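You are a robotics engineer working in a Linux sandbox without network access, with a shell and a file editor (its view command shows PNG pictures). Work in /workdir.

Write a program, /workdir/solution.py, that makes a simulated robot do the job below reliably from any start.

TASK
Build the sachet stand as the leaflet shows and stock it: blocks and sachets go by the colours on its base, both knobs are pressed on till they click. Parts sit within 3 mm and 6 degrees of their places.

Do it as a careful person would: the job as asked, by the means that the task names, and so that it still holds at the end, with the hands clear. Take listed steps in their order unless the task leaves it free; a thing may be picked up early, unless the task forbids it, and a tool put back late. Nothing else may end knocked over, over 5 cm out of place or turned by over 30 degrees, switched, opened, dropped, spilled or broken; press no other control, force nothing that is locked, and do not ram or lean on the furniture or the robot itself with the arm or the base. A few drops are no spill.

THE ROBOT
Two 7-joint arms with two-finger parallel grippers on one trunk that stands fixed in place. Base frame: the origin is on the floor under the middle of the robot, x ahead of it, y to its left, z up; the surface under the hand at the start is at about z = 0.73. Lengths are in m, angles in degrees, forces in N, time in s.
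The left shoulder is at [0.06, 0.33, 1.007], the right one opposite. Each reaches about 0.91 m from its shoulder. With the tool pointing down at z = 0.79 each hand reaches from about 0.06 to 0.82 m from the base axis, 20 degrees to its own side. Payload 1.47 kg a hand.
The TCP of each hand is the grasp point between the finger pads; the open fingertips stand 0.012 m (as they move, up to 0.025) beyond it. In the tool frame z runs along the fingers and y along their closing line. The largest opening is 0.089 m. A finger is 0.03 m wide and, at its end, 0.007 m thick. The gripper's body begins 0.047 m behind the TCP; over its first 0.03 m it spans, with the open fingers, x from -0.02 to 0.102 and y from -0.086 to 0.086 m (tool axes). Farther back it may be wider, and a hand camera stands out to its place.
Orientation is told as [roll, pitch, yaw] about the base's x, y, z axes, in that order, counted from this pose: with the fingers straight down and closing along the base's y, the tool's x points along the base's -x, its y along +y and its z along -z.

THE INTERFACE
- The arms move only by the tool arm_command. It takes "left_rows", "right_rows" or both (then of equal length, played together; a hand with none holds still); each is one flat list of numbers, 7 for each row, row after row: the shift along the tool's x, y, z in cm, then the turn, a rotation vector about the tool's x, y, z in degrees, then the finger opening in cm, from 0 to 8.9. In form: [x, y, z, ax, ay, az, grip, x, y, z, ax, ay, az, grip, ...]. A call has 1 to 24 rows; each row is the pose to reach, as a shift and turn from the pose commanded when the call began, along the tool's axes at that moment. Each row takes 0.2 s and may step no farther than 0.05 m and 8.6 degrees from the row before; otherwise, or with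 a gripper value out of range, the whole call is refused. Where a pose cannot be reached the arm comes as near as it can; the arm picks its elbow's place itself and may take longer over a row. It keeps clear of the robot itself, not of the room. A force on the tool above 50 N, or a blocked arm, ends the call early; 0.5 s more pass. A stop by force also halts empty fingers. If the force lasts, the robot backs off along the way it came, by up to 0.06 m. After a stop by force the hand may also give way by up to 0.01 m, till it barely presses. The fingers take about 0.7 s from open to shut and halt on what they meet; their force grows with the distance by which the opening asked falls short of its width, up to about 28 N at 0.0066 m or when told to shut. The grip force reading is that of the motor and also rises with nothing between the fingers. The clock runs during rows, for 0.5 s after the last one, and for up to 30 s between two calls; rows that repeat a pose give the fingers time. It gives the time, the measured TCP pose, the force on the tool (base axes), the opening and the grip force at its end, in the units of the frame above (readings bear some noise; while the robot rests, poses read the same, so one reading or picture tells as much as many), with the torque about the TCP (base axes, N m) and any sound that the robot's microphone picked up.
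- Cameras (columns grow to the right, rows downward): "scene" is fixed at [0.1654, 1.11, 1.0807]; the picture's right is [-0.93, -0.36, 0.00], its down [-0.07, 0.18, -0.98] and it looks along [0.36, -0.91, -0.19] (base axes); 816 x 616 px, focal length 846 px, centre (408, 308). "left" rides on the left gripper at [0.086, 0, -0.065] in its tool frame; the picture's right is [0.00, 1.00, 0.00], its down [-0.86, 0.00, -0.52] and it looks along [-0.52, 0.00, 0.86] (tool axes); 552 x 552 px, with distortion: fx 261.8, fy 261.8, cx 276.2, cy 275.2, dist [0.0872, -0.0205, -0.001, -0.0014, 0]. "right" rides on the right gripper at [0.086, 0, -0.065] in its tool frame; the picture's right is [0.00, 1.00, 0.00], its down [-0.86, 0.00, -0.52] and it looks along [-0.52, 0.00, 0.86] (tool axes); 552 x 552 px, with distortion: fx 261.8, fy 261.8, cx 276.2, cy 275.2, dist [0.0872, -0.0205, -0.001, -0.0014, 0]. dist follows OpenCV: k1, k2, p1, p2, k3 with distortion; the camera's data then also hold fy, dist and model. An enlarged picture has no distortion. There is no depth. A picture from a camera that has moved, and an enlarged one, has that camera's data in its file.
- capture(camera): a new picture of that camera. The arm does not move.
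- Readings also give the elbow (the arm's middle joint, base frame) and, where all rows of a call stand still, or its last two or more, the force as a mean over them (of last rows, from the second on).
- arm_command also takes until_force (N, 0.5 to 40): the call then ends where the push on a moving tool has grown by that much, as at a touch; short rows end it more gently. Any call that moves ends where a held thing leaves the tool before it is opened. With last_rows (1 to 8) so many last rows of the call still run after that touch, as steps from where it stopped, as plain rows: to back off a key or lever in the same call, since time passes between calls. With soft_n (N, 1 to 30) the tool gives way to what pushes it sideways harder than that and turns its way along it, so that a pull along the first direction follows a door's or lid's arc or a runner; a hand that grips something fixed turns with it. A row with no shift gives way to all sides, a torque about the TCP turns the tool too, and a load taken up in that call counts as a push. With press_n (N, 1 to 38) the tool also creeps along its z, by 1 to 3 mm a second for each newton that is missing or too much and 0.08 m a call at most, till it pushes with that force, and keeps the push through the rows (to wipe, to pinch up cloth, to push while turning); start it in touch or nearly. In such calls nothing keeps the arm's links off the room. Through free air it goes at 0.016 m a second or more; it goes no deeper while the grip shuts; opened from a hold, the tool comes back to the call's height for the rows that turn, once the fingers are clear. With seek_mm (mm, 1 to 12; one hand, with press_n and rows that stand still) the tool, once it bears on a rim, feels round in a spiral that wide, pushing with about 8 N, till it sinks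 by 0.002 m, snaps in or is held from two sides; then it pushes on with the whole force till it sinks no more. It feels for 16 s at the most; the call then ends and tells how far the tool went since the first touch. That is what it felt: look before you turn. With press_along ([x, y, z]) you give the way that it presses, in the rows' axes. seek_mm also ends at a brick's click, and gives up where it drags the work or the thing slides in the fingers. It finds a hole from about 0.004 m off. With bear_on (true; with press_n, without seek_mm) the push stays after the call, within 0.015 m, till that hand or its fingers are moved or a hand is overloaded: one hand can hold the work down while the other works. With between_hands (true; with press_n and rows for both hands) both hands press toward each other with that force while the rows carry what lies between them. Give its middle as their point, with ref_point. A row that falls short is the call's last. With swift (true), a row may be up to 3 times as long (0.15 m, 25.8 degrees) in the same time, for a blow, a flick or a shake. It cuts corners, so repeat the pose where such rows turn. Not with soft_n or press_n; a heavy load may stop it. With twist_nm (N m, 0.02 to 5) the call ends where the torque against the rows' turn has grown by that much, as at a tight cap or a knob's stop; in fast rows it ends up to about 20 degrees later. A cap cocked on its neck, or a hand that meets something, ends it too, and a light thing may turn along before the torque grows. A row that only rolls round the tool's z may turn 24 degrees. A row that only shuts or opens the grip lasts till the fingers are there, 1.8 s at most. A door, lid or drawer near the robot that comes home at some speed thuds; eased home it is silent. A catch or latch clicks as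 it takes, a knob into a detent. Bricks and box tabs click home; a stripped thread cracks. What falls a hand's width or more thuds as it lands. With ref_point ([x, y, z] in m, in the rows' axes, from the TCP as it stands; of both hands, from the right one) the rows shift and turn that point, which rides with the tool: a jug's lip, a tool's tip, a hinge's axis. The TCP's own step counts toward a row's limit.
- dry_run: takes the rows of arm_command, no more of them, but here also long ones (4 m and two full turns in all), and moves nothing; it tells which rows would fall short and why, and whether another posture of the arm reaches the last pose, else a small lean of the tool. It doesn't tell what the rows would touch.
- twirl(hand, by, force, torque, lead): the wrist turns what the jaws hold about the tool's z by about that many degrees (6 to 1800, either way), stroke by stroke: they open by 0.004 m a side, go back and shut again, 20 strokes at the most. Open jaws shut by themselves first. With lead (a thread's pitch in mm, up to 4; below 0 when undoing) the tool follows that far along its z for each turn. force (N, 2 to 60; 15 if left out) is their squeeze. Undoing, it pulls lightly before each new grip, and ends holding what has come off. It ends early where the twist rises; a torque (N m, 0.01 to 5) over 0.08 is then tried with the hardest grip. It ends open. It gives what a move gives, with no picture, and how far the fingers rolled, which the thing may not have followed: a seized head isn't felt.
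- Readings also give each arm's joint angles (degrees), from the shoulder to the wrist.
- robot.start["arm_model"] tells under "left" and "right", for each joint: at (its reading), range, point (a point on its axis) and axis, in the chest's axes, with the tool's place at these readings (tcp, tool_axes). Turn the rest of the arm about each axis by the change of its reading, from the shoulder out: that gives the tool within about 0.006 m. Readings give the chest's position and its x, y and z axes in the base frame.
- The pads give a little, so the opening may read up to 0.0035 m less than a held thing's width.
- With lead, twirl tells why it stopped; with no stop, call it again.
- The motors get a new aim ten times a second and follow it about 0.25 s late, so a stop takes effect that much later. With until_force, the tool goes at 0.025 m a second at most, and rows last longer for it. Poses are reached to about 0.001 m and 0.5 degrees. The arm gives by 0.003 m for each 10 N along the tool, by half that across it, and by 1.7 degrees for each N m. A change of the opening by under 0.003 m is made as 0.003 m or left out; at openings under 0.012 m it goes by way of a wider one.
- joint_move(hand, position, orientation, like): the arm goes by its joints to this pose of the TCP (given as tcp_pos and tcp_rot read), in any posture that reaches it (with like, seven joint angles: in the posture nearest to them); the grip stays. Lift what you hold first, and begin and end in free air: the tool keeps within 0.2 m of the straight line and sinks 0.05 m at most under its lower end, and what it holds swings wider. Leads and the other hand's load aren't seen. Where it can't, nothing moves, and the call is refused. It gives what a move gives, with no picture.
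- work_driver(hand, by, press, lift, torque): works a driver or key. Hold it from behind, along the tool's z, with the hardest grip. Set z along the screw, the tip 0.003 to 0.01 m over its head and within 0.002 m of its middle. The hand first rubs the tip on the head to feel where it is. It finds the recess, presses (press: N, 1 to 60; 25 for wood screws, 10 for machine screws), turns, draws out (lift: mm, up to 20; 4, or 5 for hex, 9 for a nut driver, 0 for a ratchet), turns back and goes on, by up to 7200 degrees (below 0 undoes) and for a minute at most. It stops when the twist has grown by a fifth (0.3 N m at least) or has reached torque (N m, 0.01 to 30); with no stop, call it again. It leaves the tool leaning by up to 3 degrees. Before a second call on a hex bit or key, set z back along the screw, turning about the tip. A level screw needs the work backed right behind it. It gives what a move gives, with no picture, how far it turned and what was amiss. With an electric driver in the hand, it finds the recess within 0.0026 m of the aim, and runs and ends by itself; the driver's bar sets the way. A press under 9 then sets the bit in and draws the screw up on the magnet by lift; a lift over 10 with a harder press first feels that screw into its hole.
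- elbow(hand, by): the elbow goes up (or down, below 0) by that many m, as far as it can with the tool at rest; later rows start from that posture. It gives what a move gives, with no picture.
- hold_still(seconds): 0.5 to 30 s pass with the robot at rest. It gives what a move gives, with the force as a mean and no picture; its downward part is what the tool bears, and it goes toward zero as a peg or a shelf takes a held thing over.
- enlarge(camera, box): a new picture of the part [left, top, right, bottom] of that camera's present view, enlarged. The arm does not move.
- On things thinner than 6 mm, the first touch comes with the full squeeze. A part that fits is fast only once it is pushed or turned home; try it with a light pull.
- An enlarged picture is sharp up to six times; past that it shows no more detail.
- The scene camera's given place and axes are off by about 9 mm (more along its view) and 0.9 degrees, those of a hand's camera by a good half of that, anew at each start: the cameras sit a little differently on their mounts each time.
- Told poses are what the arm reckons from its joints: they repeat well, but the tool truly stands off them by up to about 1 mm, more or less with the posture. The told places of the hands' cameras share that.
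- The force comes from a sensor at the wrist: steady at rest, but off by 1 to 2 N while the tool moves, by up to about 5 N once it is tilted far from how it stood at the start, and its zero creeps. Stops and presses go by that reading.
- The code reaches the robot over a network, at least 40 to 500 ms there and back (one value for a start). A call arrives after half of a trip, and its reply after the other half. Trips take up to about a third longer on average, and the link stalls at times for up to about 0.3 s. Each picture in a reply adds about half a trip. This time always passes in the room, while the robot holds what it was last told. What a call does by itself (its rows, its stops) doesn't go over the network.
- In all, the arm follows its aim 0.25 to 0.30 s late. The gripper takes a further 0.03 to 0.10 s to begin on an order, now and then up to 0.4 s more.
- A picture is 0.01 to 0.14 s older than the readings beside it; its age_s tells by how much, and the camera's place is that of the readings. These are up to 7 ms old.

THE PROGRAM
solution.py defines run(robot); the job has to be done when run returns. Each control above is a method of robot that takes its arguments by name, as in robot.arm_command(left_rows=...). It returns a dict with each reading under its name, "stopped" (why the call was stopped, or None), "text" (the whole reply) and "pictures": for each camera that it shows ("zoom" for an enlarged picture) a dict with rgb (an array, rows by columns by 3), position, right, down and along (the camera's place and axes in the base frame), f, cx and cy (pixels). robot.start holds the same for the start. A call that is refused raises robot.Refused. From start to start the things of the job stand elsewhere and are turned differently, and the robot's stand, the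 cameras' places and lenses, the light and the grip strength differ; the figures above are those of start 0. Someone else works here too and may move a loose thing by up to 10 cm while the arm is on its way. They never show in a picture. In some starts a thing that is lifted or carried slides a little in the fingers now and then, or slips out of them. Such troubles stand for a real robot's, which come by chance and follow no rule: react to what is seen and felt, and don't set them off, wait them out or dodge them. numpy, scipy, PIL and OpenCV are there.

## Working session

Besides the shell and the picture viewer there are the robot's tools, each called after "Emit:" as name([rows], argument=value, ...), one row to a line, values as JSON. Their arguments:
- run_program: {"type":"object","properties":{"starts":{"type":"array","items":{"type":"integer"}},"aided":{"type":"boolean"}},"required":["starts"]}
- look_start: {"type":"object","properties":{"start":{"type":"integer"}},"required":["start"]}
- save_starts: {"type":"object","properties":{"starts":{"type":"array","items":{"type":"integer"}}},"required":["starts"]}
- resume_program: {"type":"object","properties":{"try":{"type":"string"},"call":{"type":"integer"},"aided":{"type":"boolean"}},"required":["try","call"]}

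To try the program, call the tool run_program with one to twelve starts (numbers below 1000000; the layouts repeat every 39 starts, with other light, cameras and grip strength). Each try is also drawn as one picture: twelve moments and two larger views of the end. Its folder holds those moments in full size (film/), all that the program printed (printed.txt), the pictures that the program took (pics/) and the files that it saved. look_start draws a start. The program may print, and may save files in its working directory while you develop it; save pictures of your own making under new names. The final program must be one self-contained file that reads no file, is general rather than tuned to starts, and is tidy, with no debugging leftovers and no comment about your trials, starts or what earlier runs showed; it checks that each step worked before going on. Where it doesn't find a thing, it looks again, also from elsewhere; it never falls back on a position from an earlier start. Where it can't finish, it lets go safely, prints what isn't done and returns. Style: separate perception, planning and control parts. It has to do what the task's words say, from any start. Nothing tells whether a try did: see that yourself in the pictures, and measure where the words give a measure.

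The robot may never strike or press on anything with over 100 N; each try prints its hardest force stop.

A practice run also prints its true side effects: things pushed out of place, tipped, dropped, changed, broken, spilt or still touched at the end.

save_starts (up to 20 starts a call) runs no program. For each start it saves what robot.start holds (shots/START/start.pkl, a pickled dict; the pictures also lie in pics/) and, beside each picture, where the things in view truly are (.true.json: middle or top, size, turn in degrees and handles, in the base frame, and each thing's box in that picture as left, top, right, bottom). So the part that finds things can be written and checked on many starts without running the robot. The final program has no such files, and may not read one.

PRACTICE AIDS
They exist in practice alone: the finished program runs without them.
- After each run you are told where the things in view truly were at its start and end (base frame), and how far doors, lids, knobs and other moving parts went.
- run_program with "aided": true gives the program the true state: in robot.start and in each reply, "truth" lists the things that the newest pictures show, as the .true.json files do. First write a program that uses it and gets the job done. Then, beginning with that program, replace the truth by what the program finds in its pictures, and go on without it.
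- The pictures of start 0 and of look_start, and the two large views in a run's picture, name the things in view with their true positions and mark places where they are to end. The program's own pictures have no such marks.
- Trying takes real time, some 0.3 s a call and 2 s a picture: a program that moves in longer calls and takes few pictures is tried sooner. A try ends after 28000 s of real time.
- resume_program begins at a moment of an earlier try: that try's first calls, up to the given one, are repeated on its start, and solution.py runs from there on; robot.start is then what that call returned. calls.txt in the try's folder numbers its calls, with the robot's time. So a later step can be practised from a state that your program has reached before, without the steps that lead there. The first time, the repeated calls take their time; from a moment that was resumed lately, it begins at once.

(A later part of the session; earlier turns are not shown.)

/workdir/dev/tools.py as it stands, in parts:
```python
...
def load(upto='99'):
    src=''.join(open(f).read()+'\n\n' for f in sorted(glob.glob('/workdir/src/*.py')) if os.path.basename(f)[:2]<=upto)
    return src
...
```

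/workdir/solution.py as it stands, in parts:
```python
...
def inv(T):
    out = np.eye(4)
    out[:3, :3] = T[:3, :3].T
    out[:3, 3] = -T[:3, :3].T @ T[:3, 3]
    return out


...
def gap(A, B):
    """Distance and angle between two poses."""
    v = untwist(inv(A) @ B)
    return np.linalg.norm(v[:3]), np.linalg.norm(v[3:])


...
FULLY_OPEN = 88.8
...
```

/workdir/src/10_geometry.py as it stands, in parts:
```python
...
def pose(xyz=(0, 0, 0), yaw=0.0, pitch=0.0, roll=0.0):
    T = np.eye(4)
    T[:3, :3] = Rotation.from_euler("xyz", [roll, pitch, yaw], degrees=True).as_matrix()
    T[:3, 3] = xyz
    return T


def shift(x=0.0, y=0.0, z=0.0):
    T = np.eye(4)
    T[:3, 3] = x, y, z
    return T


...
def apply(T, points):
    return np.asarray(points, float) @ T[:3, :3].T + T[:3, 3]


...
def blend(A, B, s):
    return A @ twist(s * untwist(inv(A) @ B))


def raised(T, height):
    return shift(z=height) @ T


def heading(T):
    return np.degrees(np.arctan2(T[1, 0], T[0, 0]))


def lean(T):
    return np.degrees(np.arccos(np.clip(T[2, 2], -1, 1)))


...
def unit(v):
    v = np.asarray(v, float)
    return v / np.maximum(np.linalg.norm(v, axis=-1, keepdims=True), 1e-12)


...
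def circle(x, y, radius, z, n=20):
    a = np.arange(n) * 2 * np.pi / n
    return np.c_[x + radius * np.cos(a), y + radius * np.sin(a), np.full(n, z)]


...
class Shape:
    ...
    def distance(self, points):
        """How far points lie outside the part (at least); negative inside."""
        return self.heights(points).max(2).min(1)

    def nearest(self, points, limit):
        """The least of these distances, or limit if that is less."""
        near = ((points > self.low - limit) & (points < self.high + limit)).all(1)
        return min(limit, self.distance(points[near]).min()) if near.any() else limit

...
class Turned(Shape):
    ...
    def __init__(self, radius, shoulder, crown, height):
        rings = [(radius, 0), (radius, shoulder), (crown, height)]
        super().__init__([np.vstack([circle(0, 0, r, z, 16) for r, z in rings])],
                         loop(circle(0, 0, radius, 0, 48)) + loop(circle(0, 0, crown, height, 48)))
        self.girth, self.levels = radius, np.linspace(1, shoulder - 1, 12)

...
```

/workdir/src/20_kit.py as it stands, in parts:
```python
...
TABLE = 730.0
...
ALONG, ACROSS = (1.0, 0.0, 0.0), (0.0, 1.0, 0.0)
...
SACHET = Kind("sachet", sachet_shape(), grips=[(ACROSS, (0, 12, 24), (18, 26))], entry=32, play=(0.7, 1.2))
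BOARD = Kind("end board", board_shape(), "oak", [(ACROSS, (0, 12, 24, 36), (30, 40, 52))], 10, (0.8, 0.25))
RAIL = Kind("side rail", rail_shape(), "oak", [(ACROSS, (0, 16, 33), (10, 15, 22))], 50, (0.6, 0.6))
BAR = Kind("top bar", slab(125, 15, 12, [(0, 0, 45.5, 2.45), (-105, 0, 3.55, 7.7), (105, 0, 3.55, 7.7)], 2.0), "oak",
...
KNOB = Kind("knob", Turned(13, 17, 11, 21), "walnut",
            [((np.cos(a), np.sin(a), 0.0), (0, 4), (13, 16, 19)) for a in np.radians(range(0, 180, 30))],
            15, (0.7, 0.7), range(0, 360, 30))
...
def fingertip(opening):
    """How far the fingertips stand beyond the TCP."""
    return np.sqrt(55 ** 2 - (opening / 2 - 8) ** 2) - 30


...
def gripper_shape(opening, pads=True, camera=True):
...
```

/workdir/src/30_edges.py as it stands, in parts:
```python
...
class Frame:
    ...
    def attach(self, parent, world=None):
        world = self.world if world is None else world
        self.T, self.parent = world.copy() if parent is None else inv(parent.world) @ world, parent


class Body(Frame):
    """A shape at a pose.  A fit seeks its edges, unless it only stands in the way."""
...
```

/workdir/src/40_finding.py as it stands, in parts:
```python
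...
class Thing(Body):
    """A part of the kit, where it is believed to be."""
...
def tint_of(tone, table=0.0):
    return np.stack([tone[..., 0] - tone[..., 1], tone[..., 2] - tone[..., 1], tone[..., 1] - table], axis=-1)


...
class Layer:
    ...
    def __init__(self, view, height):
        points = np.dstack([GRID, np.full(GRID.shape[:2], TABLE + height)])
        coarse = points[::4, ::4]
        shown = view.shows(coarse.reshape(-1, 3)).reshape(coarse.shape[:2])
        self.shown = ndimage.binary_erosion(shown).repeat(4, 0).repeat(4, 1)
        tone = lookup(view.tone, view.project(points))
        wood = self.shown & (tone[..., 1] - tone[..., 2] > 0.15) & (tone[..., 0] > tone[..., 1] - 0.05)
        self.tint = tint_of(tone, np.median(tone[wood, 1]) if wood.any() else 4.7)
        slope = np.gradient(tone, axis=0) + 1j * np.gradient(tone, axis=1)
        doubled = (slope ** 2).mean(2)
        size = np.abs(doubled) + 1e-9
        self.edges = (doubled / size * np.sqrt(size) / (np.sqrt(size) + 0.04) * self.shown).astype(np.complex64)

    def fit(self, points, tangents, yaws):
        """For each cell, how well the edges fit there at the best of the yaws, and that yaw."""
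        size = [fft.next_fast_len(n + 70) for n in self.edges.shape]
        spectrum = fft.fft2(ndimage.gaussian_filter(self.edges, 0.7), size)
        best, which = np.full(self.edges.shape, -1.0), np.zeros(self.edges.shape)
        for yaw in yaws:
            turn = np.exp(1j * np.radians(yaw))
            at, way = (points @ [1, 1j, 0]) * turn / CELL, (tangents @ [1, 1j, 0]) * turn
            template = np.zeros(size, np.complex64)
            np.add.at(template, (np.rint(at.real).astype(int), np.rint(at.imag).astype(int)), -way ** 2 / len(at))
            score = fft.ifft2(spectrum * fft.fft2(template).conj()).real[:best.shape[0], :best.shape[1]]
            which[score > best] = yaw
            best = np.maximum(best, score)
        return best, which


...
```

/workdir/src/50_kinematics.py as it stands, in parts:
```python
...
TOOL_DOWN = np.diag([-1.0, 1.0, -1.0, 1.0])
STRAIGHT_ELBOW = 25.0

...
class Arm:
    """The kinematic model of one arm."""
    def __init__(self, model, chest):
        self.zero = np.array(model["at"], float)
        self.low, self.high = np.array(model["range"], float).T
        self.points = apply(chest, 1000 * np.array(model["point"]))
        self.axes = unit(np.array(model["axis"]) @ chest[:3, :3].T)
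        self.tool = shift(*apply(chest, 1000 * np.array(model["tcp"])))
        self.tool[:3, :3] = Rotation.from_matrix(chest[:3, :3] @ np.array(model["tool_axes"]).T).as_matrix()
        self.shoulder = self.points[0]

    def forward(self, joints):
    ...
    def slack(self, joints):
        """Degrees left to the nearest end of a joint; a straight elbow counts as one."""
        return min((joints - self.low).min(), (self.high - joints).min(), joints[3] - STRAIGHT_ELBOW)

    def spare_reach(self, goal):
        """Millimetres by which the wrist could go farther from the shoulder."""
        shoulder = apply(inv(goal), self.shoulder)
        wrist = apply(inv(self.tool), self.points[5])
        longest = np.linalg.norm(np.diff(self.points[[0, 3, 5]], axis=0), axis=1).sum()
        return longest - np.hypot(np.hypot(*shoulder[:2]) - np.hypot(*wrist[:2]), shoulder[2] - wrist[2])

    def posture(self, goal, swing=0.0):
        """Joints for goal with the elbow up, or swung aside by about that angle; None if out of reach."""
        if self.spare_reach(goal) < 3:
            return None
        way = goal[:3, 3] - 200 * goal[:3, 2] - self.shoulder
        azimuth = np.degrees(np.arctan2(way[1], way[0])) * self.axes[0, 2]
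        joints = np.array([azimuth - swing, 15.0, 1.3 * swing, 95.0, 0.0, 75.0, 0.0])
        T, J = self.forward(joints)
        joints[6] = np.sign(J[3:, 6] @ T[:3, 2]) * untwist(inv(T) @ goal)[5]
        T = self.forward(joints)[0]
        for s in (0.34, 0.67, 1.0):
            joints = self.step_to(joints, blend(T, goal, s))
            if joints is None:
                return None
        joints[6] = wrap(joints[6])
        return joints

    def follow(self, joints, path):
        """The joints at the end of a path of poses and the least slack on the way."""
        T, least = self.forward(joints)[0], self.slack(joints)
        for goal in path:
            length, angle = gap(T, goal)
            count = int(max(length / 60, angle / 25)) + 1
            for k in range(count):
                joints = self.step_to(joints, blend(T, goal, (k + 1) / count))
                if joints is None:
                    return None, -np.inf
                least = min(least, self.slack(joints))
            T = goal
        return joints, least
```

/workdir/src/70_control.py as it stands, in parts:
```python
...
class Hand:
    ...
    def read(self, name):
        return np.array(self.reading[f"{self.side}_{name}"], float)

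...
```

View /workdir/tmp/m.png

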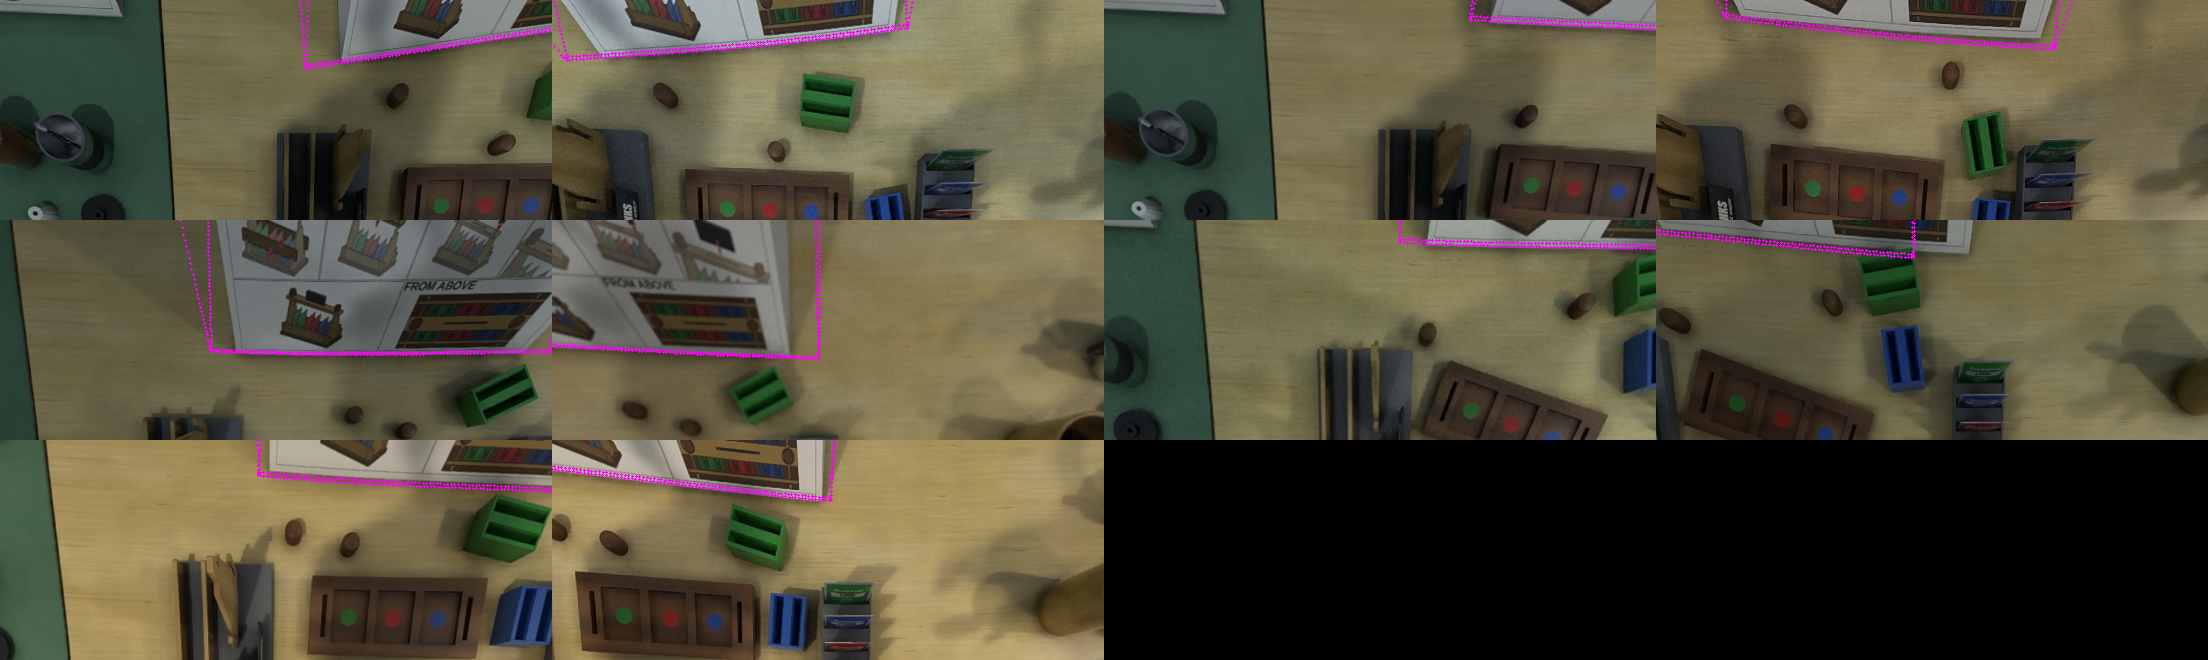

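```bash
cd /workdir; python3 - <<'E'
s=open('src/40_finding.py').read()
s=s.replace('''        self.tint = tint_of(tone, np.median(tone[wood, 1]) if wood.any() else 4.7)
''','''        self.tint = tint_of(tone, np.median(tone[wood, 1]) if wood.any() else 4.7)
        on_table = ndimage.uniform_filter(wood.astype(float), 90) > 0.15 * ndimage.uniform_filter(self.shown * 1.0, 90)
        self.shown &= on_table | (height == 0)
''')
s=s.replace('''        best, which = np.full''','''        lengthwise = np.abs(tangents[:, 0]) > np.abs(tangents[:, 1])
        weights = 1 / np.sqrt(np.where(lengthwise, lengthwise.sum(), (~lengthwise).sum()))
        weights /= weights.sum()
        best, which = np.full''').replace("-way ** 2 / len(at))","-weights * way ** 2)")
open('src/40_finding.py','w').write(s)
s=open('src/50_kinematics.py').read()
a=s.index('    def spare_reach'); b=s.index('    def posture')
s=s[:a]+'''    def spare_reach(self, goals):
        """Millimetres by which the wrist could go farther from the shoulder, for one tool pose or many."""
        shoulder = np.einsum("...ji,...j->...i", goals[..., :3, :3], self.shoulder - goals[..., :3, 3])
        aside = np.hypot(shoulder[..., 0], shoulder[..., 1]) - np.hypot(*self.wrist[:2])
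        return self.length - np.hypot(aside, shoulder[..., 2] - self.wrist[2])

    def pulled_in(self, goal, spare):
        """The goal, moved level toward the shoulder until the arm has that much reach to spare."""
        inward = unit((self.shoulder - goal[:3, 3]) * [1, 1, 0])
        for _ in range(4):
            goal = shift(*(inward * max(0.0, spare - self.spare_reach(goal)))) @ goal
        return goal

'''+s[b:]
s=s.replace('''        self.shoulder = self.points[0]
''','''        self.shoulder, self.wrist = self.points[0], apply(inv(self.tool), self.points[5])
        self.length = np.linalg.norm(np.diff(self.points[[0, 3, 5]], axis=0), axis=1).sum()
''')
s=s.replace('''    def follow(self''','''    def easy_posture(self, goal, slack=10.0):
        """Joints for goal that keep at least that far from their ends, or None."""
        for swing in (0, -25, 25, -50, 50):
            joints = self.posture(goal, swing)
            if joints is not None and self.slack(joints) >= slack:
                return joints
        return None

    def follow(self''')
s=s.replace("STRAIGHT_ELBOW = 25.0","STRAIGHT_ELBOW = 22.0")
s=s.replace('''                least = min(least, self.slack(joints))
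''','''                least = min(least, self.slack(joints))
                if least < 0:
                    return None, least
''')
open('src/50_kinematics.py','w').write(s)
E
cat > src/55_planning.py <<'E'
# ----------------------------------------------------------------------------
# Planning, part 2: free room, routes and grasps.
# ----------------------------------------------------------------------------

class Room:
    """The table and the bodies on it as they stand now, for measuring clearances."""

    def __init__(self, bodies):
        self.bodies = list(bodies)
        self.backs = [inv(b.world) for b in self.bodies]
        self.bounds = np.array([(b.corners.min(0), b.corners.max(0)) for b in self.bodies]).reshape(-1, 2, 3)

    def clearance(self, shape, T, limit):
        """How far the shape at T keeps from the bodies, up to limit."""
        corners = apply(T, shape.corners)
        near = ((self.bounds[:, 0] < corners.max(0) + limit) & (self.bounds[:, 1] > corners.min(0) - limit)).all(1)
        for k in np.flatnonzero(near):
            other, relative = self.bodies[k].shape, self.backs[k] @ T
            limit = other.nearest(apply(relative, shape.wire), limit)
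            limit = shape.nearest(apply(inv(relative), other.wire), limit) if limit > 0 else limit
            if limit <= 0:
                break
        return limit

    def free(self, pieces, poses, margin, floor=1.0):
        """Whether the pieces (shape, pose in the tool) keep off the bodies and the table at all tool poses."""
        return all(apply(T @ offset, shape.corners)[:, 2].min() >= TABLE + floor
                   and self.clearance(shape, T @ offset, margin) >= margin
                   for shape, offset in pieces for T in poses)


def line(A, B, step=12.0):
    length, angle = gap(A, B)
    count = int(max(length / step, angle / 8)) + 1
    return [blend(A, B, k / count) for k in range(1, count + 1)]


def sweep(A, B, turn):
    """Poses from A to B that turn about the vertical by turn, so that an upright load stays upright."""
    unturned = pose(yaw=-turn) @ B
    count = int(max(np.linalg.norm(B[:3, 3] - A[:3, 3]) / 30, (abs(turn) + gap(A, unturned)[1]) / 8)) + 1
    poses = []
    for s in np.arange(1, count + 1) / count:
        T = pose(yaw=s * turn) @ blend(A, unturned, s)
        T[:3, 3] = (1 - s) * A[:3, 3] + s * B[:3, 3]
        poses.append(T)
    return poses


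def route(arm, room, pieces, start, joints, goal):
    """A path of tool poses that rises, crosses over everything and comes down to goal; or None."""
    R = goal[:3, :3] @ start[:3, :3].T
    turn = np.degrees(np.arctan2(R[1, 0] - R[0, 1], R[0, 0] + R[1, 1]))
    tight = [max(0.2, min(room.clearance(s, T @ offset, 8.0) for s, offset in pieces) - 1.0) for T in (start, goal)]
    lowest = min(start[2, 3], goal[2, 3])
    for way in (turn, turn - np.copysign(360, turn)):
        for level in np.arange(lowest, 1140, 25.0):
            A, B = (arm.pulled_in(raised(T, level - T[2, 3]), 25) if level > T[2, 3] + 1 else T for T in (start, goal))
            across = [arm.pulled_in(T, 25) for T in sweep(A, B, way)[:-1]] + [B]
            if not (room.free(pieces, across[len(across) // 2::-1] + across[len(across) // 2:], 22, 45)
                    and room.free(pieces, line(start, A), tight[0]) and room.free(pieces, line(B, goal), tight[1])):
                continue
            path = ([A] if A is not start else []) + across + ([goal] if B is not goal else [])
            if arm.follow(joints, path[::2] + path[-1:])[1] > 4:
                return path
            break
    return None


class Grasp:
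    """A way to hold a part: the tool's pose in the part's frame, and what speaks against it."""

    def __init__(self, kind, T, width, bite, cost):
        self.kind, self.T, self.width, self.bite, self.cost = kind, T, width, bite, cost

    @functools.cached_property
    def possible(self):
        """Whether the part fits under the gripper's body and between its links."""
        return Room([Body(self.kind.shape, np.eye(4))]).clearance(gripper_shape(self.width + 8, False), self.T, 6) >= 5.9

    def backed_off(self, by):
        return self.T @ shift(z=-by)


@functools.lru_cache(maxsize=None)
def grasps(kind):
    shape, found = kind.shape, []
    for axis, asides, bites in kind.grips:
        axis = np.array(axis)
        side = np.cross(UP, axis)
        width = round(float(np.ptp(shape.corners @ axis)), 1)
        cells = np.mgrid[-shape.radius:shape.radius:1.0, 0.5:shape.high[2]:1.0].reshape(2, -1).T @ [side, UP]
        section = cells[shape.distance(cells) < 0]
        centre = section.mean(0)
        for angle, aside in itertools.product(np.radians([*range(-45, 50, 5), *range(60, 310, 15)]),
                                              {sign * a for a in asides for sign in (1, -1)}):
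            z = np.sin(angle) * side - np.cos(angle) * UP
            x = np.cross(axis, z)
            strip = section[np.abs((section - centre) @ x - aside) < 15] - centre
            for bite in bites if len(strip) else ():
                tip = (strip @ z).min() + bite
                held = strip[(strip @ z < tip) & (strip @ z > tip - 40)]
                cost = 250 / len(held) + abs(held.mean(0) @ side) / 25 + (min(abs(np.degrees(angle)), 60) / 22) ** 2
                for sign in (1, -1):
                    T = shift(*(centre + aside * x + (tip - fingertip(width)) * z))
                    T[:3, :3] = np.c_[sign * x, sign * axis, z]
                    found.append(Grasp(kind, T, width, bite, cost))
    return found


def strain(spare):
    """The cost of working with so little reach to spare."""
    return np.where(spare < 5, np.inf, (np.clip(70 - spare, 0, None) / 30) ** 2 + 25 / np.maximum(spare, 5))


def approach(room, grasp, T, openings):
    """The best of the openings for coming to the part at T or leaving it, and the cost of the squeeze."""
    best = None, np.inf
    poses = [T @ grasp.backed_off(by) for by in np.linspace(0, grasp.bite + 12, 4)]
    if apply(poses[0], gripper_shape(grasp.width).corners)[:, 2].min() < TABLE + 1.2:
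        return best
    for opening, cost in openings:
        opening = min(opening, FULLY_OPEN)
        least = 6.0
        for P in poses:
            least = room.clearance(gripper_shape(opening), P, least) if least >= 0.4 else least
        cost += ((6 - least) / 4) ** 2 if least >= 0.4 else np.inf
        best = min(best, (opening, cost), key=lambda b: b[1])
        if least >= 6:
            break
    return best


def pick_openings(grasp):
    return [(grasp.width + 18, 0.0), (grasp.width + 11, 0.4), (grasp.width + 7, 1.5)]


def release_openings(grasp):
    return [(grasp.width + 12, 0.0), (grasp.width + 7, 0.2)]


def upright(T, pivot):
    """The pose without its lean, turned about the point that high on the part."""
    return pose(apply(T, pivot * UP), heading(T)) @ shift(z=-pivot)


class Transfer:
    """How one hand takes a part to its seat."""

    def __init__(self, hand, grasp, source, lift, seat, cost):
        self.hand, self.grasp, self.source, self.lift, self.seat, self.cost = hand, grasp, source, lift, seat, cost
        self.opening = self.release = None
        self.drop = 0.0


HOVER = 25.0


def plan_transfer(hands, room, kind, sources, lift, seats):
    """The cheapest Transfer from one of the sources (pose, cost) to one of the seats, or None."""
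    options = grasps(kind)
    tools, costs = np.array([g.T for g in options]), np.array([g.cost for g in options])
    table = []
    for hand, (source, extra), seat in itertools.product(hands, sources, seats):
        take, put = (np.minimum(hand.arm.spare_reach(T @ tools), hand.arm.spare_reach(raised(T, up) @ tools))
                     for T, up in ((source, lift), (seat, kind.entry + 8)))
        downward = np.maximum((source @ tools)[:, 2, 2], (seat @ tools)[:, 2, 2]) < -0.6
        total = np.where(downward, extra + costs + strain(take) + strain(put), np.inf)
        table += [(total[k], k, hand, source, seat) for k in np.flatnonzero(np.isfinite(total))]
    table.sort(key=lambda row: row[0])
    best, picks, puts = None, {}, {}
    for cost, k, hand, source, seat in table:
        if best and cost >= best.cost:
            break
        grasp = options[k]
        if not grasp.possible:
            continue
        if (k, id(source)) not in picks:
            picks[k, id(source)] = approach(room, grasp, source, pick_openings(grasp))
        opening, squeeze = picks[k, id(source)]
        if opening is None:
            continue
        if (k, id(seat)) not in puts:
            puts[k, id(seat)] = letting_go(room, grasp, seat)
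        release, drop, pinch = puts[k, id(seat)]
        plan = Transfer(hand, grasp, source, lift, seat, cost + squeeze + pinch)
        if release is None or (best and plan.cost >= best.cost):
            continue
        plan.opening, plan.release, plan.drop = opening, release, drop
        plan.cost += wrist_cost(plan)
        if np.isfinite(plan.cost) and (not best or plan.cost < best.cost):
            best = plan
    return best


def letting_go(room, grasp, seat):
    """The opening for letting go at the seat, how far above it that has to be, and the cost."""
    for drop in (0, 8, 16, 24, 30, 36) if grasp.kind is RAIL else (0,):
        opening, cost = approach(room, grasp, raised(seat, drop), release_openings(grasp))
        if opening is not None:
            return opening, drop, cost + drop / 8
    return None, 0, np.inf


def wrist_cost(plan):
    """The cost of coming near the joints' ends, infinite where the arm cannot do it."""
    arm, cost = plan.hand.arm, 0.0
    for T, up in ((plan.source, plan.lift), (plan.seat, plan.grasp.kind.entry + 8)):
        joints = arm.easy_posture(T @ plan.grasp.T)
        if joints is None or arm.follow(joints, [raised(T, up) @ plan.grasp.T])[1] < 6:
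            return np.inf
        cost += max(0.0, abs(joints[6]) - 110) / 40
    return cost
E
cat > dev/t9.py <<'E'
from tools import *
class H:
    def __init__(s,d,side): s.side=side; s.arm=Arm(d['arm_model'][side],shift(0,0,1007))
def layout(s):
    th=json.load(open(f'shots/{s}/pics/000_scene.true.json'))['things']
    P=lambda t:pose((1000*t['centre'][0],1000*t['centre'][1],730),t['yaw'])
    g=lambda n:[P(t) for t in th if n in t['name']]
    sx,sy=g('sign')[0][:2,3]
    base=Thing(BASE,g('base')[0]); pr=Thing(PLATE_RACK,shift(sx,sy+57,730)); sr=Thing(SACHET_RACK,shift(sx,sy-469,730))
    things=[base,pr,sr,Thing(BAR,g('bar')[0])]+[Thing(k,T,pr) for k,T in PLATE_SLOTS]+[Thing(SACHET,T,sr,c) for T,c in zip(SACHET_SLOTS,['red','blue','green']*2)]
    things+=[Thing(BLOCK,T,None,c) for T,c in zip(g('block'),['green','red','blue'])]
    things+=[Thing(KNOB,base.T@shift(x,y)) for x,y in ((-70,130),(60,170))]
    return base,things
if __name__=='__main__':
  for s in map(int,sys.argv[1:]):
    d=pickle.load(open(f'shots/{s}/start.pkl','rb')); hands=[H(d,'left'),H(d,'right')]
    base,things=layout(s); cols=['green','red','blue']
    jobs=[(BLOCK,c,pose((x,0,11),90)) for c,x in zip(cols,POCKETS)]+[(SACHET,c,pose((x+o,0,15),90)) for c,x in zip(cols,POCKETS) for o in(-13.5,13.5)]
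    jobs+=[(BOARD,None,pose((x,0,6),90)) for x in(-105,105)]+[(RAIL,None,shift(0,y,16)) for y in(42,-42)]+[(BAR,None,shift(0,0,141))]+[(KNOB,None,shift(x,0,153)) for x in(-105,105)]+[(SIGN,None,shift(0,0,146))]
    out=[];t0=time.time()
    for kind,c,seat in jobs:
        th=[t for t in things if t.kind is kind and t.colour==c and t.parent is not base][0]
        room=Room([t for t in things if t is not th]); W=th.world
        src=[(W,0)]+([(W@shift(z=26)@pose(roll=r)@shift(z=-26),2) for r in(-3,3)] if kind is SACHET else [])
        lift={SACHET:36}.get(kind,20)
        p=plan_transfer(hands,room,kind,src,lift,[base.T@seat@pose(yaw=y) for y in kind.turns])
        if p is None: out.append(kind.name+':NONE')
        else:
            a=p.hand.arm; G=p.grasp.T; A=raised(p.source,lift)@G
            r=route(a,room,[(gripper_shape(p.grasp.width),np.eye(4)),(kind.shape,inv(G))],A,a.easy_posture(A,5),a.pulled_in(raised(p.seat,kind.entry+HOVER)@G,8))
            out.append('%s:%s%d/%.0f%s[%.1f]%s'%(kind.name[-5:],p.hand.side[0],round(180-lean(G)),p.grasp.bite,'d%d'%p.drop if p.drop else '',p.cost,'' if r else 'NOROUTE'))
        th.attach(base,base.T@seat)
    print(s,round(time.time()-t0),' '.join(out))
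E
python3 dev/t9.py 0 2 5 10 13 3
```

```text
0 7 block:r15/26[1.5] block:r0/26[0.7] block:r0/26[0.8] achet:r10/26[1.3] achet:r5/18[1.5] achet:r0/26[0.8] achet:r0/18[1.2] achet:r0/26[0.7] achet:r0/18[1.1] board:l0/52[0.5] board:l10/40[1.1]  rail:l0/10d8[4.2]  rail:l0/10d8[4.1] p bar:l0/8[1.3] knob:l5/16[1.3] knob:l25/13[3.4] sign:l0/26[0.7]
2 3 block:r10/26[2.0] block:r5/26[1.0] block:r0/26[0.8] achet:r15/26[1.6] achet:r10/26[2.7] achet:r5/26[1.1] achet:r5/18[1.4] achet:r0/26[0.9] achet:r0/18[1.3] board:l15/52[1.4] board:r35/30[4.5] side rail:NONE  rail:l0/10d8[10.6] p bar:r10/8[2.6] knob:r30/13[11.3] knob:r30/13[5.2] sign:r15/26[2.0]
5 4 block:r20/14[3.2] block:r10/26[1.3] block:r0/26[0.9] achet:r20/26[1.9] achet:r15/18[10.0] achet:r10/26[1.3] achet:r5/18[1.9] achet:r5/26[1.0] achet:r0/26[3.6] board:l10/40[1.0] board:l30/40[3.5] side rail:NONE  rail:l0/10d8[4.8] p bar:r20/10[4.5] knob:l30/13[12.0] knob:r30/13[6.4] sign:l30/18[4.8]
10 5 block:r35/26[5.2] block:r10/26[1.4] block:r25/14[4.9] achet:r30/26[4.8] achet:r25/26[4.7] achet:r20/26[1.9] achet:r15/18[1.9] achet:r5/26[1.0] achet:r0/18[1.4] board:l10/40[1.0] board:l15/52[1.4] side rail:NONE  rail:l0/10d8[4.3] p bar:r15/10[3.0] knob:r30/13[15.2] knob:r30/13[3.8] sign:r30/26[4.5]
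13 3 block:r40/20[7.1] block:l20/26[2.7] block:r10/26[2.8] achet:r30/26[4.4] achet:r30/26[4.5] achet:r25/26[2.5] achet:r20/26[2.4] achet:r20/26[1.7] achet:r15/18[2.0] board:l10/40[1.0] board:l25/40[2.6] side rail:NONE  rail:l0/10d8[4.5] p bar:l20/10[5.5] knob:NONE knob:NONE sign:l30/26[4.3]
3 9 block:r0/26[0.7] block:r10/26[0.8] block:r0/26[0.5] achet:r0/26[0.6] achet:r0/18[1.0] achet:r0/26[0.5] achet:r0/18[0.9] achet:r0/26[0.5] achet:r0/18[0.9] board:l0/52[0.5] board:l5/52[0.9]  rail:l0/10d8[4.1]  rail:l0/10d8[4.1] p bar:r0/8[1.2] knob:l0/16[1.1] knob:r0/16[1.1] sign:l20/26[2.4]NOROUTE
```

```bash
cd /workdir; cat > dev/t10.py <<'E'
from t9 import *
for s in (13,2,5):
    d=pickle.load(open(f'shots/{s}/start.pkl','rb')); hands=[H(d,'left'),H(d,'right')]
    base,things=layout(s)
    st=[Thing(BLOCK,pose((x,0,11),90),base) for x in POCKETS]+[Thing(SACHET,pose((x+o,0,15),90),base) for x in POCKETS for o in(-13.5,13.5)]+[Thing(BOARD,pose((x,0,6),90),base) for x in(-105,105)]
    room=Room([base]+st); seat=base.T@shift(0,42,16)
    W=[t for t in things if t.kind is RAIL][1].world
    for h in hands:
      rows=[]
      for g in grasps(RAIL):
        if lean(g.T)<130 or g.bite!=10: continue
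        for y in (0,180):
          S=seat@pose(yaw=y)
          a=h.arm.spare_reach(raised(S,58)@g.T); b=h.arm.spare_reach(raised(W,20)@g.T)
          if a<3: continue
          for drop in range(0,70,4):
              if room.clearance(gripper_shape(13),raised(S,drop)@g.T,3)>.4: break
          rows.append((drop,round(180-lean(g.T)),round((inv(base.T)@S@g.T)[0,3]),round(a),round(b)))
      print(s,h.side,sorted(set(rows))[:14])
E
python3 dev/t10.py
```

```text
13 left [(44, 20, -31, 7, 16), (44, 20, -31, 7, 250), (44, 25, -36, 13, -10), (44, 25, -36, 13, 272), (44, 25, -1, 5, 25), (44, 25, 0, 5, 237), (44, 30, -4, 11, -1), (44, 30, -4, 11, 257), (44, 35, -28, 20, -46), (44, 35, -28, 20, 294), (44, 35, -8, 17, -26), (44, 35, -8, 17, 274), (48, 25, -18, 9, 255), (48, 30, -23, 15, -19)]
13 right [(44, 25, 36, 5, -273), (44, 25, 36, 5, -89), (44, 35, 8, 9, -283), (44, 35, 8, 9, -85), (44, 35, 28, 16, -298), (44, 35, 28, 16, -74), (48, 30, 22, 7, -86), (48, 30, 23, 7, -279), (48, 40, 13, 17, -301), (48, 40, 13, 17, -74), (52, 30, 41, 14, -76), (52, 35, 8, 9, -283), (52, 40, -10, 10, -87), (52, 40, -9, 10, -284)]
2 left [(68, 45, -87, 6, -154), (68, 45, -87, 6, 349)]
2 right [(4, 0, 33, 23, -90), (4, 0, 33, 23, -41), (24, 5, -30, 7, -71), (24, 5, -30, 7, -59), (24, 5, 30, 13, -71), (24, 5, 30, 13, -59), (24, 5, 36, 32, -23), (28, 5, 36, 32, -109), (40, 10, -27, 17, -78), (40, 10, -27, 17, -53), (44, 10, 40, 41, -129), (44, 10, 40, 41, -6), (44, 15, -24, 27, -36), (44, 20, 31, 52, -157)]
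5 left [(44, 20, -31, 11, -38), (44, 20, -31, 11, 194), (44, 25, -36, 20, -64), (44, 25, -36, 20, 216), (44, 25, -1, 9, -30), (44, 25, 0, 9, 181), (44, 30, -4, 17, -55), (44, 30, -4, 17, 200), (44, 35, -28, 29, -99), (44, 35, -28, 29, 237), (44, 35, -8, 24, -80), (44, 35, -8, 24, 218), (48, 25, -18, 14, 199), (48, 30, -23, 22, -73)]
5 right [(4, 0, 33, 8, -111), (4, 0, 33, 9, -160), (24, 5, 36, 18, -94), (28, 5, 36, 18, -179), (44, 10, 40, 28, -200), (44, 10, 40, 28, -76), (44, 15, -24, 13, -107), (44, 20, 31, 40, -227), (44, 20, 31, 40, -55), (44, 25, 0, 37, -63), (44, 25, 1, 37, -220), (44, 25, 36, 47, -248), (44, 25, 36, 47, -39), (44, 30, 4, 45, -240)]
```

```bash
cd /workdir; python3 - <<'E'
s=open('src/10_geometry.py').read()
s=s.replace("circle(0, 0, r, z, 16)","circle(0, 0, r, z, 24)")
open('src/10_geometry.py','w').write(s)
s=open('src/20_kit.py').read()
s=s.replace("(0, 16, 33), (10, 15, 22))], 50","(0, 33), (9, 14)), (ACROSS, range(72, 128, 4), (16, 24, 32))], 50")
s=s.replace("(0, 4), (13, 16, 19))","(0, 4, 8, 11), (11, 14, 17))")
open('src/20_kit.py','w').write(s)
s=open('src/50_kinematics.py').read()
s=s.replace('''    def pulled_in(self''','''    def forearm(self, goal):
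        """Points along the wrist and the forearm with the tool at goal."""
        shoulder = apply(inv(goal), self.shoulder)
        wrist = apply(goal, np.r_[np.hypot(*self.wrist[:2]) * unit(shoulder[:2]), self.wrist[2]])
        return wrist + np.arange(0, 200, 40)[:, None] * unit(self.shoulder - wrist)

    def pulled_in(self''')
open('src/50_kinematics.py','w').write(s)
s=open('src/55_planning.py').read()
s=s.replace('''    def free(self''','''    def spares(self, arm, T):
        """Whether the wrist and the forearm keep off everything with the tool at T."""
        points = arm.forearm(T)
        return points[:, 2].min() > TABLE + ARM_RADIUS and all(
            body.shape.nearest(apply(back, points), ARM_RADIUS) >= ARM_RADIUS
            for body, back, (_, high) in zip(self.bodies, self.backs, self.bounds)
            if high[2] + ARM_RADIUS > points[:, 2].min())

    def free(self''')
s=s.replace('''# ----------------------------------------------------------------------------

class Room''','''# ----------------------------------------------------------------------------

ARM_RADIUS = 60.0
HOVER = 25.0


class Room''').replace('''HOVER = 25.0


def plan_transfer''','def plan_transfer')
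s=s.replace('''tight[0]) and room.free(pieces, line(B, goal), tight[1])):''','''tight[0]) and room.free(pieces, line(B, goal), tight[1])
                    and all(room.spares(arm, T) for T in across)):''')
s=s.replace("section = cells[shape.distance(cells) < 0]","section = cells[shape.distance(cells + (0 if kind is SACHET else width / 2 - 1) * axis) < 0]")
s=s.replace("< -0.6","< -0.45").replace("*range(-45, 50, 5), *range(60, 310, 15)","*range(-60, 65, 5), *range(75, 300, 15)")
s=s.replace("plan.cost += wrist_cost(plan)","plan.cost += wrist_cost(room, plan)").replace("def wrist_cost(plan)","def wrist_cost(room, plan)")
s=s.replace('''        joints = arm.easy_posture(T @ plan.grasp.T)
''','''        joints = arm.easy_posture(T @ plan.grasp.T) if room.spares(arm, T @ plan.grasp.T) else None
''')
s=s.replace("(0, 8, 16, 24, 30, 36)","(0, 3, 7)")
open('src/55_planning.py','w').write(s)
s=open('dev/t9.py').read()
s=s.replace("'%s:%s%d/%.0f%s[%.1f]%s'%(kind.name[-5:],p.hand.side[0],round(180-lean(G)),p.grasp.bite,","'%s:%s%d/%.0f@%d%s[%.1f]%s'%(kind.name[-5:],p.hand.side[0],round(180-lean(G)),p.grasp.bite,G[0,3],")
s=s.replace("things+=[Thing(KNOB,base.T@shift(x,y)) for x,y in ((-70,130),(60,170))]","""K={0:[(698,126),(716,37)],1:[(820,32),(750,-126)],2:[(792,-8),(850,-238)],5:[(872,-22),(892,-204)],8:[(684,84),(662,2)],10:[(800,140),(834,-62)],13:[(808,100),(826,186)]}
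    things+=[Thing(KNOB,shift(x,y,730)) for x,y in K[s]] if s in K else [Thing(KNOB,base.T@shift(x,y)) for x,y in ((-70,130),(60,170))]""")
open('dev/t9.py','w').write(s)
E
python3 dev/t9.py 0 1 2 5 10 13 3
```

```text
0 4 block:r15/26@-4[1.5] block:r0/26@0[0.7] block:r0/26@0[0.8] achet:r10/26@-6[1.3] achet:r5/18@-3[1.5] achet:r0/26@0[0.8] achet:r0/18@0[1.2] achet:r0/26@0[0.7] achet:r0/18@0[1.1] board:l0/52@0[0.5] board:l10/40@-2[1.1]  rail:l0/9@-32d3[3.9]  rail:l0/9@-32d3[3.7] p bar:l0/8@0[1.3] knob:l0/17@-6[2.6] knob:l15/14@-1[3.4] sign:l0/26@0[0.7]
1 4 block:r25/26@0[3.0] block:r0/26@0[0.7] block:r0/26@0[0.8] achet:r5/26@3[1.1] achet:r5/26@3[2.4] achet:r0/26@0[0.9] achet:r0/18@0[1.3] achet:r0/26@0[0.8] achet:r0/18@0[1.3] board:l15/52@-6[1.3] board:r35/30@-27[4.5]  rail:r15/16@-134[7.7]  rail:l15/16@-134[7.5] p bar:r5/8@-2[1.8] knob:l40/11@-7[7.3] knob:r5/14@9[7.8]NOROUTE sign:r15/26@-6[1.8]
2 3 block:r10/26@2[2.0] block:r5/26@0[1.0] block:r0/26@0[0.8] achet:r15/26@0[1.6] achet:r10/26@7[2.7] achet:r5/26@3[1.1] achet:r5/18@4[1.4] achet:r0/26@0[0.9] achet:r0/18@0[1.3] board:l15/52@-6[1.4] board:r35/30@-27[4.5]  rail:r15/16@-134[7.7]  rail:l15/16@-134[7.6] p bar:r10/8@-4[2.6] knob:NONE knob:r35/11@-5[6.4] sign:r15/26@-6[2.0]
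5 3 block:r20/14@0[3.2] block:r10/26@0[1.3] block:r0/26@0[0.9] achet:r20/26@3[1.9] achet:r15/18@1[10.0] achet:r10/26@7[1.3] achet:r5/18@4[1.9] achet:r5/26@3[1.0] achet:r0/26@0[3.6] board:l10/40@-2[1.0] board:l30/40@-18[3.5]  rail:r25/16@-137[9.2]  rail:l0/9@-32d3[4.5] p bar:r20/10@-9[4.5] knob:NONE knob:r45/11@-7[9.7] sign:l30/18@-44[4.8]
10 3 block:r35/20@0[4.8] block:r10/26@0[1.4] block:r25/14@-14[4.9] achet:r30/26@-34[4.8] achet:r25/26@-7[4.7] achet:r20/26@-2[1.9] achet:r15/18@0[1.9] achet:r5/26@-3[1.0] achet:r0/18@0[1.4] board:l10/40@-2[1.0] board:l15/52@-6[1.4]  rail:r25/16@-137[9.8]  rail:l0/9@-32d3[4.0] p bar:r15/10@22[3.0] knob:l35/11@-3[6.4] knob:r50/11@-5[11.0] sign:r30/26@-40[4.5]
13 3 block:r40/20@0[7.1] block:l20/26@0[2.7] block:r10/26@0[2.8] achet:r30/26@-34[4.4] achet:r30/26@-12[4.5] achet:r25/26@-7[2.5] achet:r20/26@-2[2.4] achet:r20/26@-2[1.7] achet:r15/18@0[2.0] board:l10/40@-2[1.0] board:l25/40@-13[2.6]  rail:l20/16@-136[10.9]  rail:l0/9@-32d3[4.2] p bar:l20/10@-9[5.5] knob:NONE knob:l30/11@-1[5.9] sign:l30/26@-2[4.3]
3 5 block:r0/26@0[0.7] block:r10/26@0[0.8] block:r0/26@0[0.5] achet:r0/26@0[0.6] achet:r0/18@0[1.0] achet:r0/26@0[0.5] achet:r0/18@0[0.9] achet:r0/26@0[0.5] achet:r0/18@0[0.9] board:l0/52@0[0.5] board:l5/52@-6[0.9]  rail:l0/9@-32d3[3.8]  rail:l0/9@-32d3[3.7] p bar:r0/8@0[1.2] knob:l0/17@0[2.3] knob:r0/17@5[2.4] sign:l20/26@22[2.4]NOROUTE
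```

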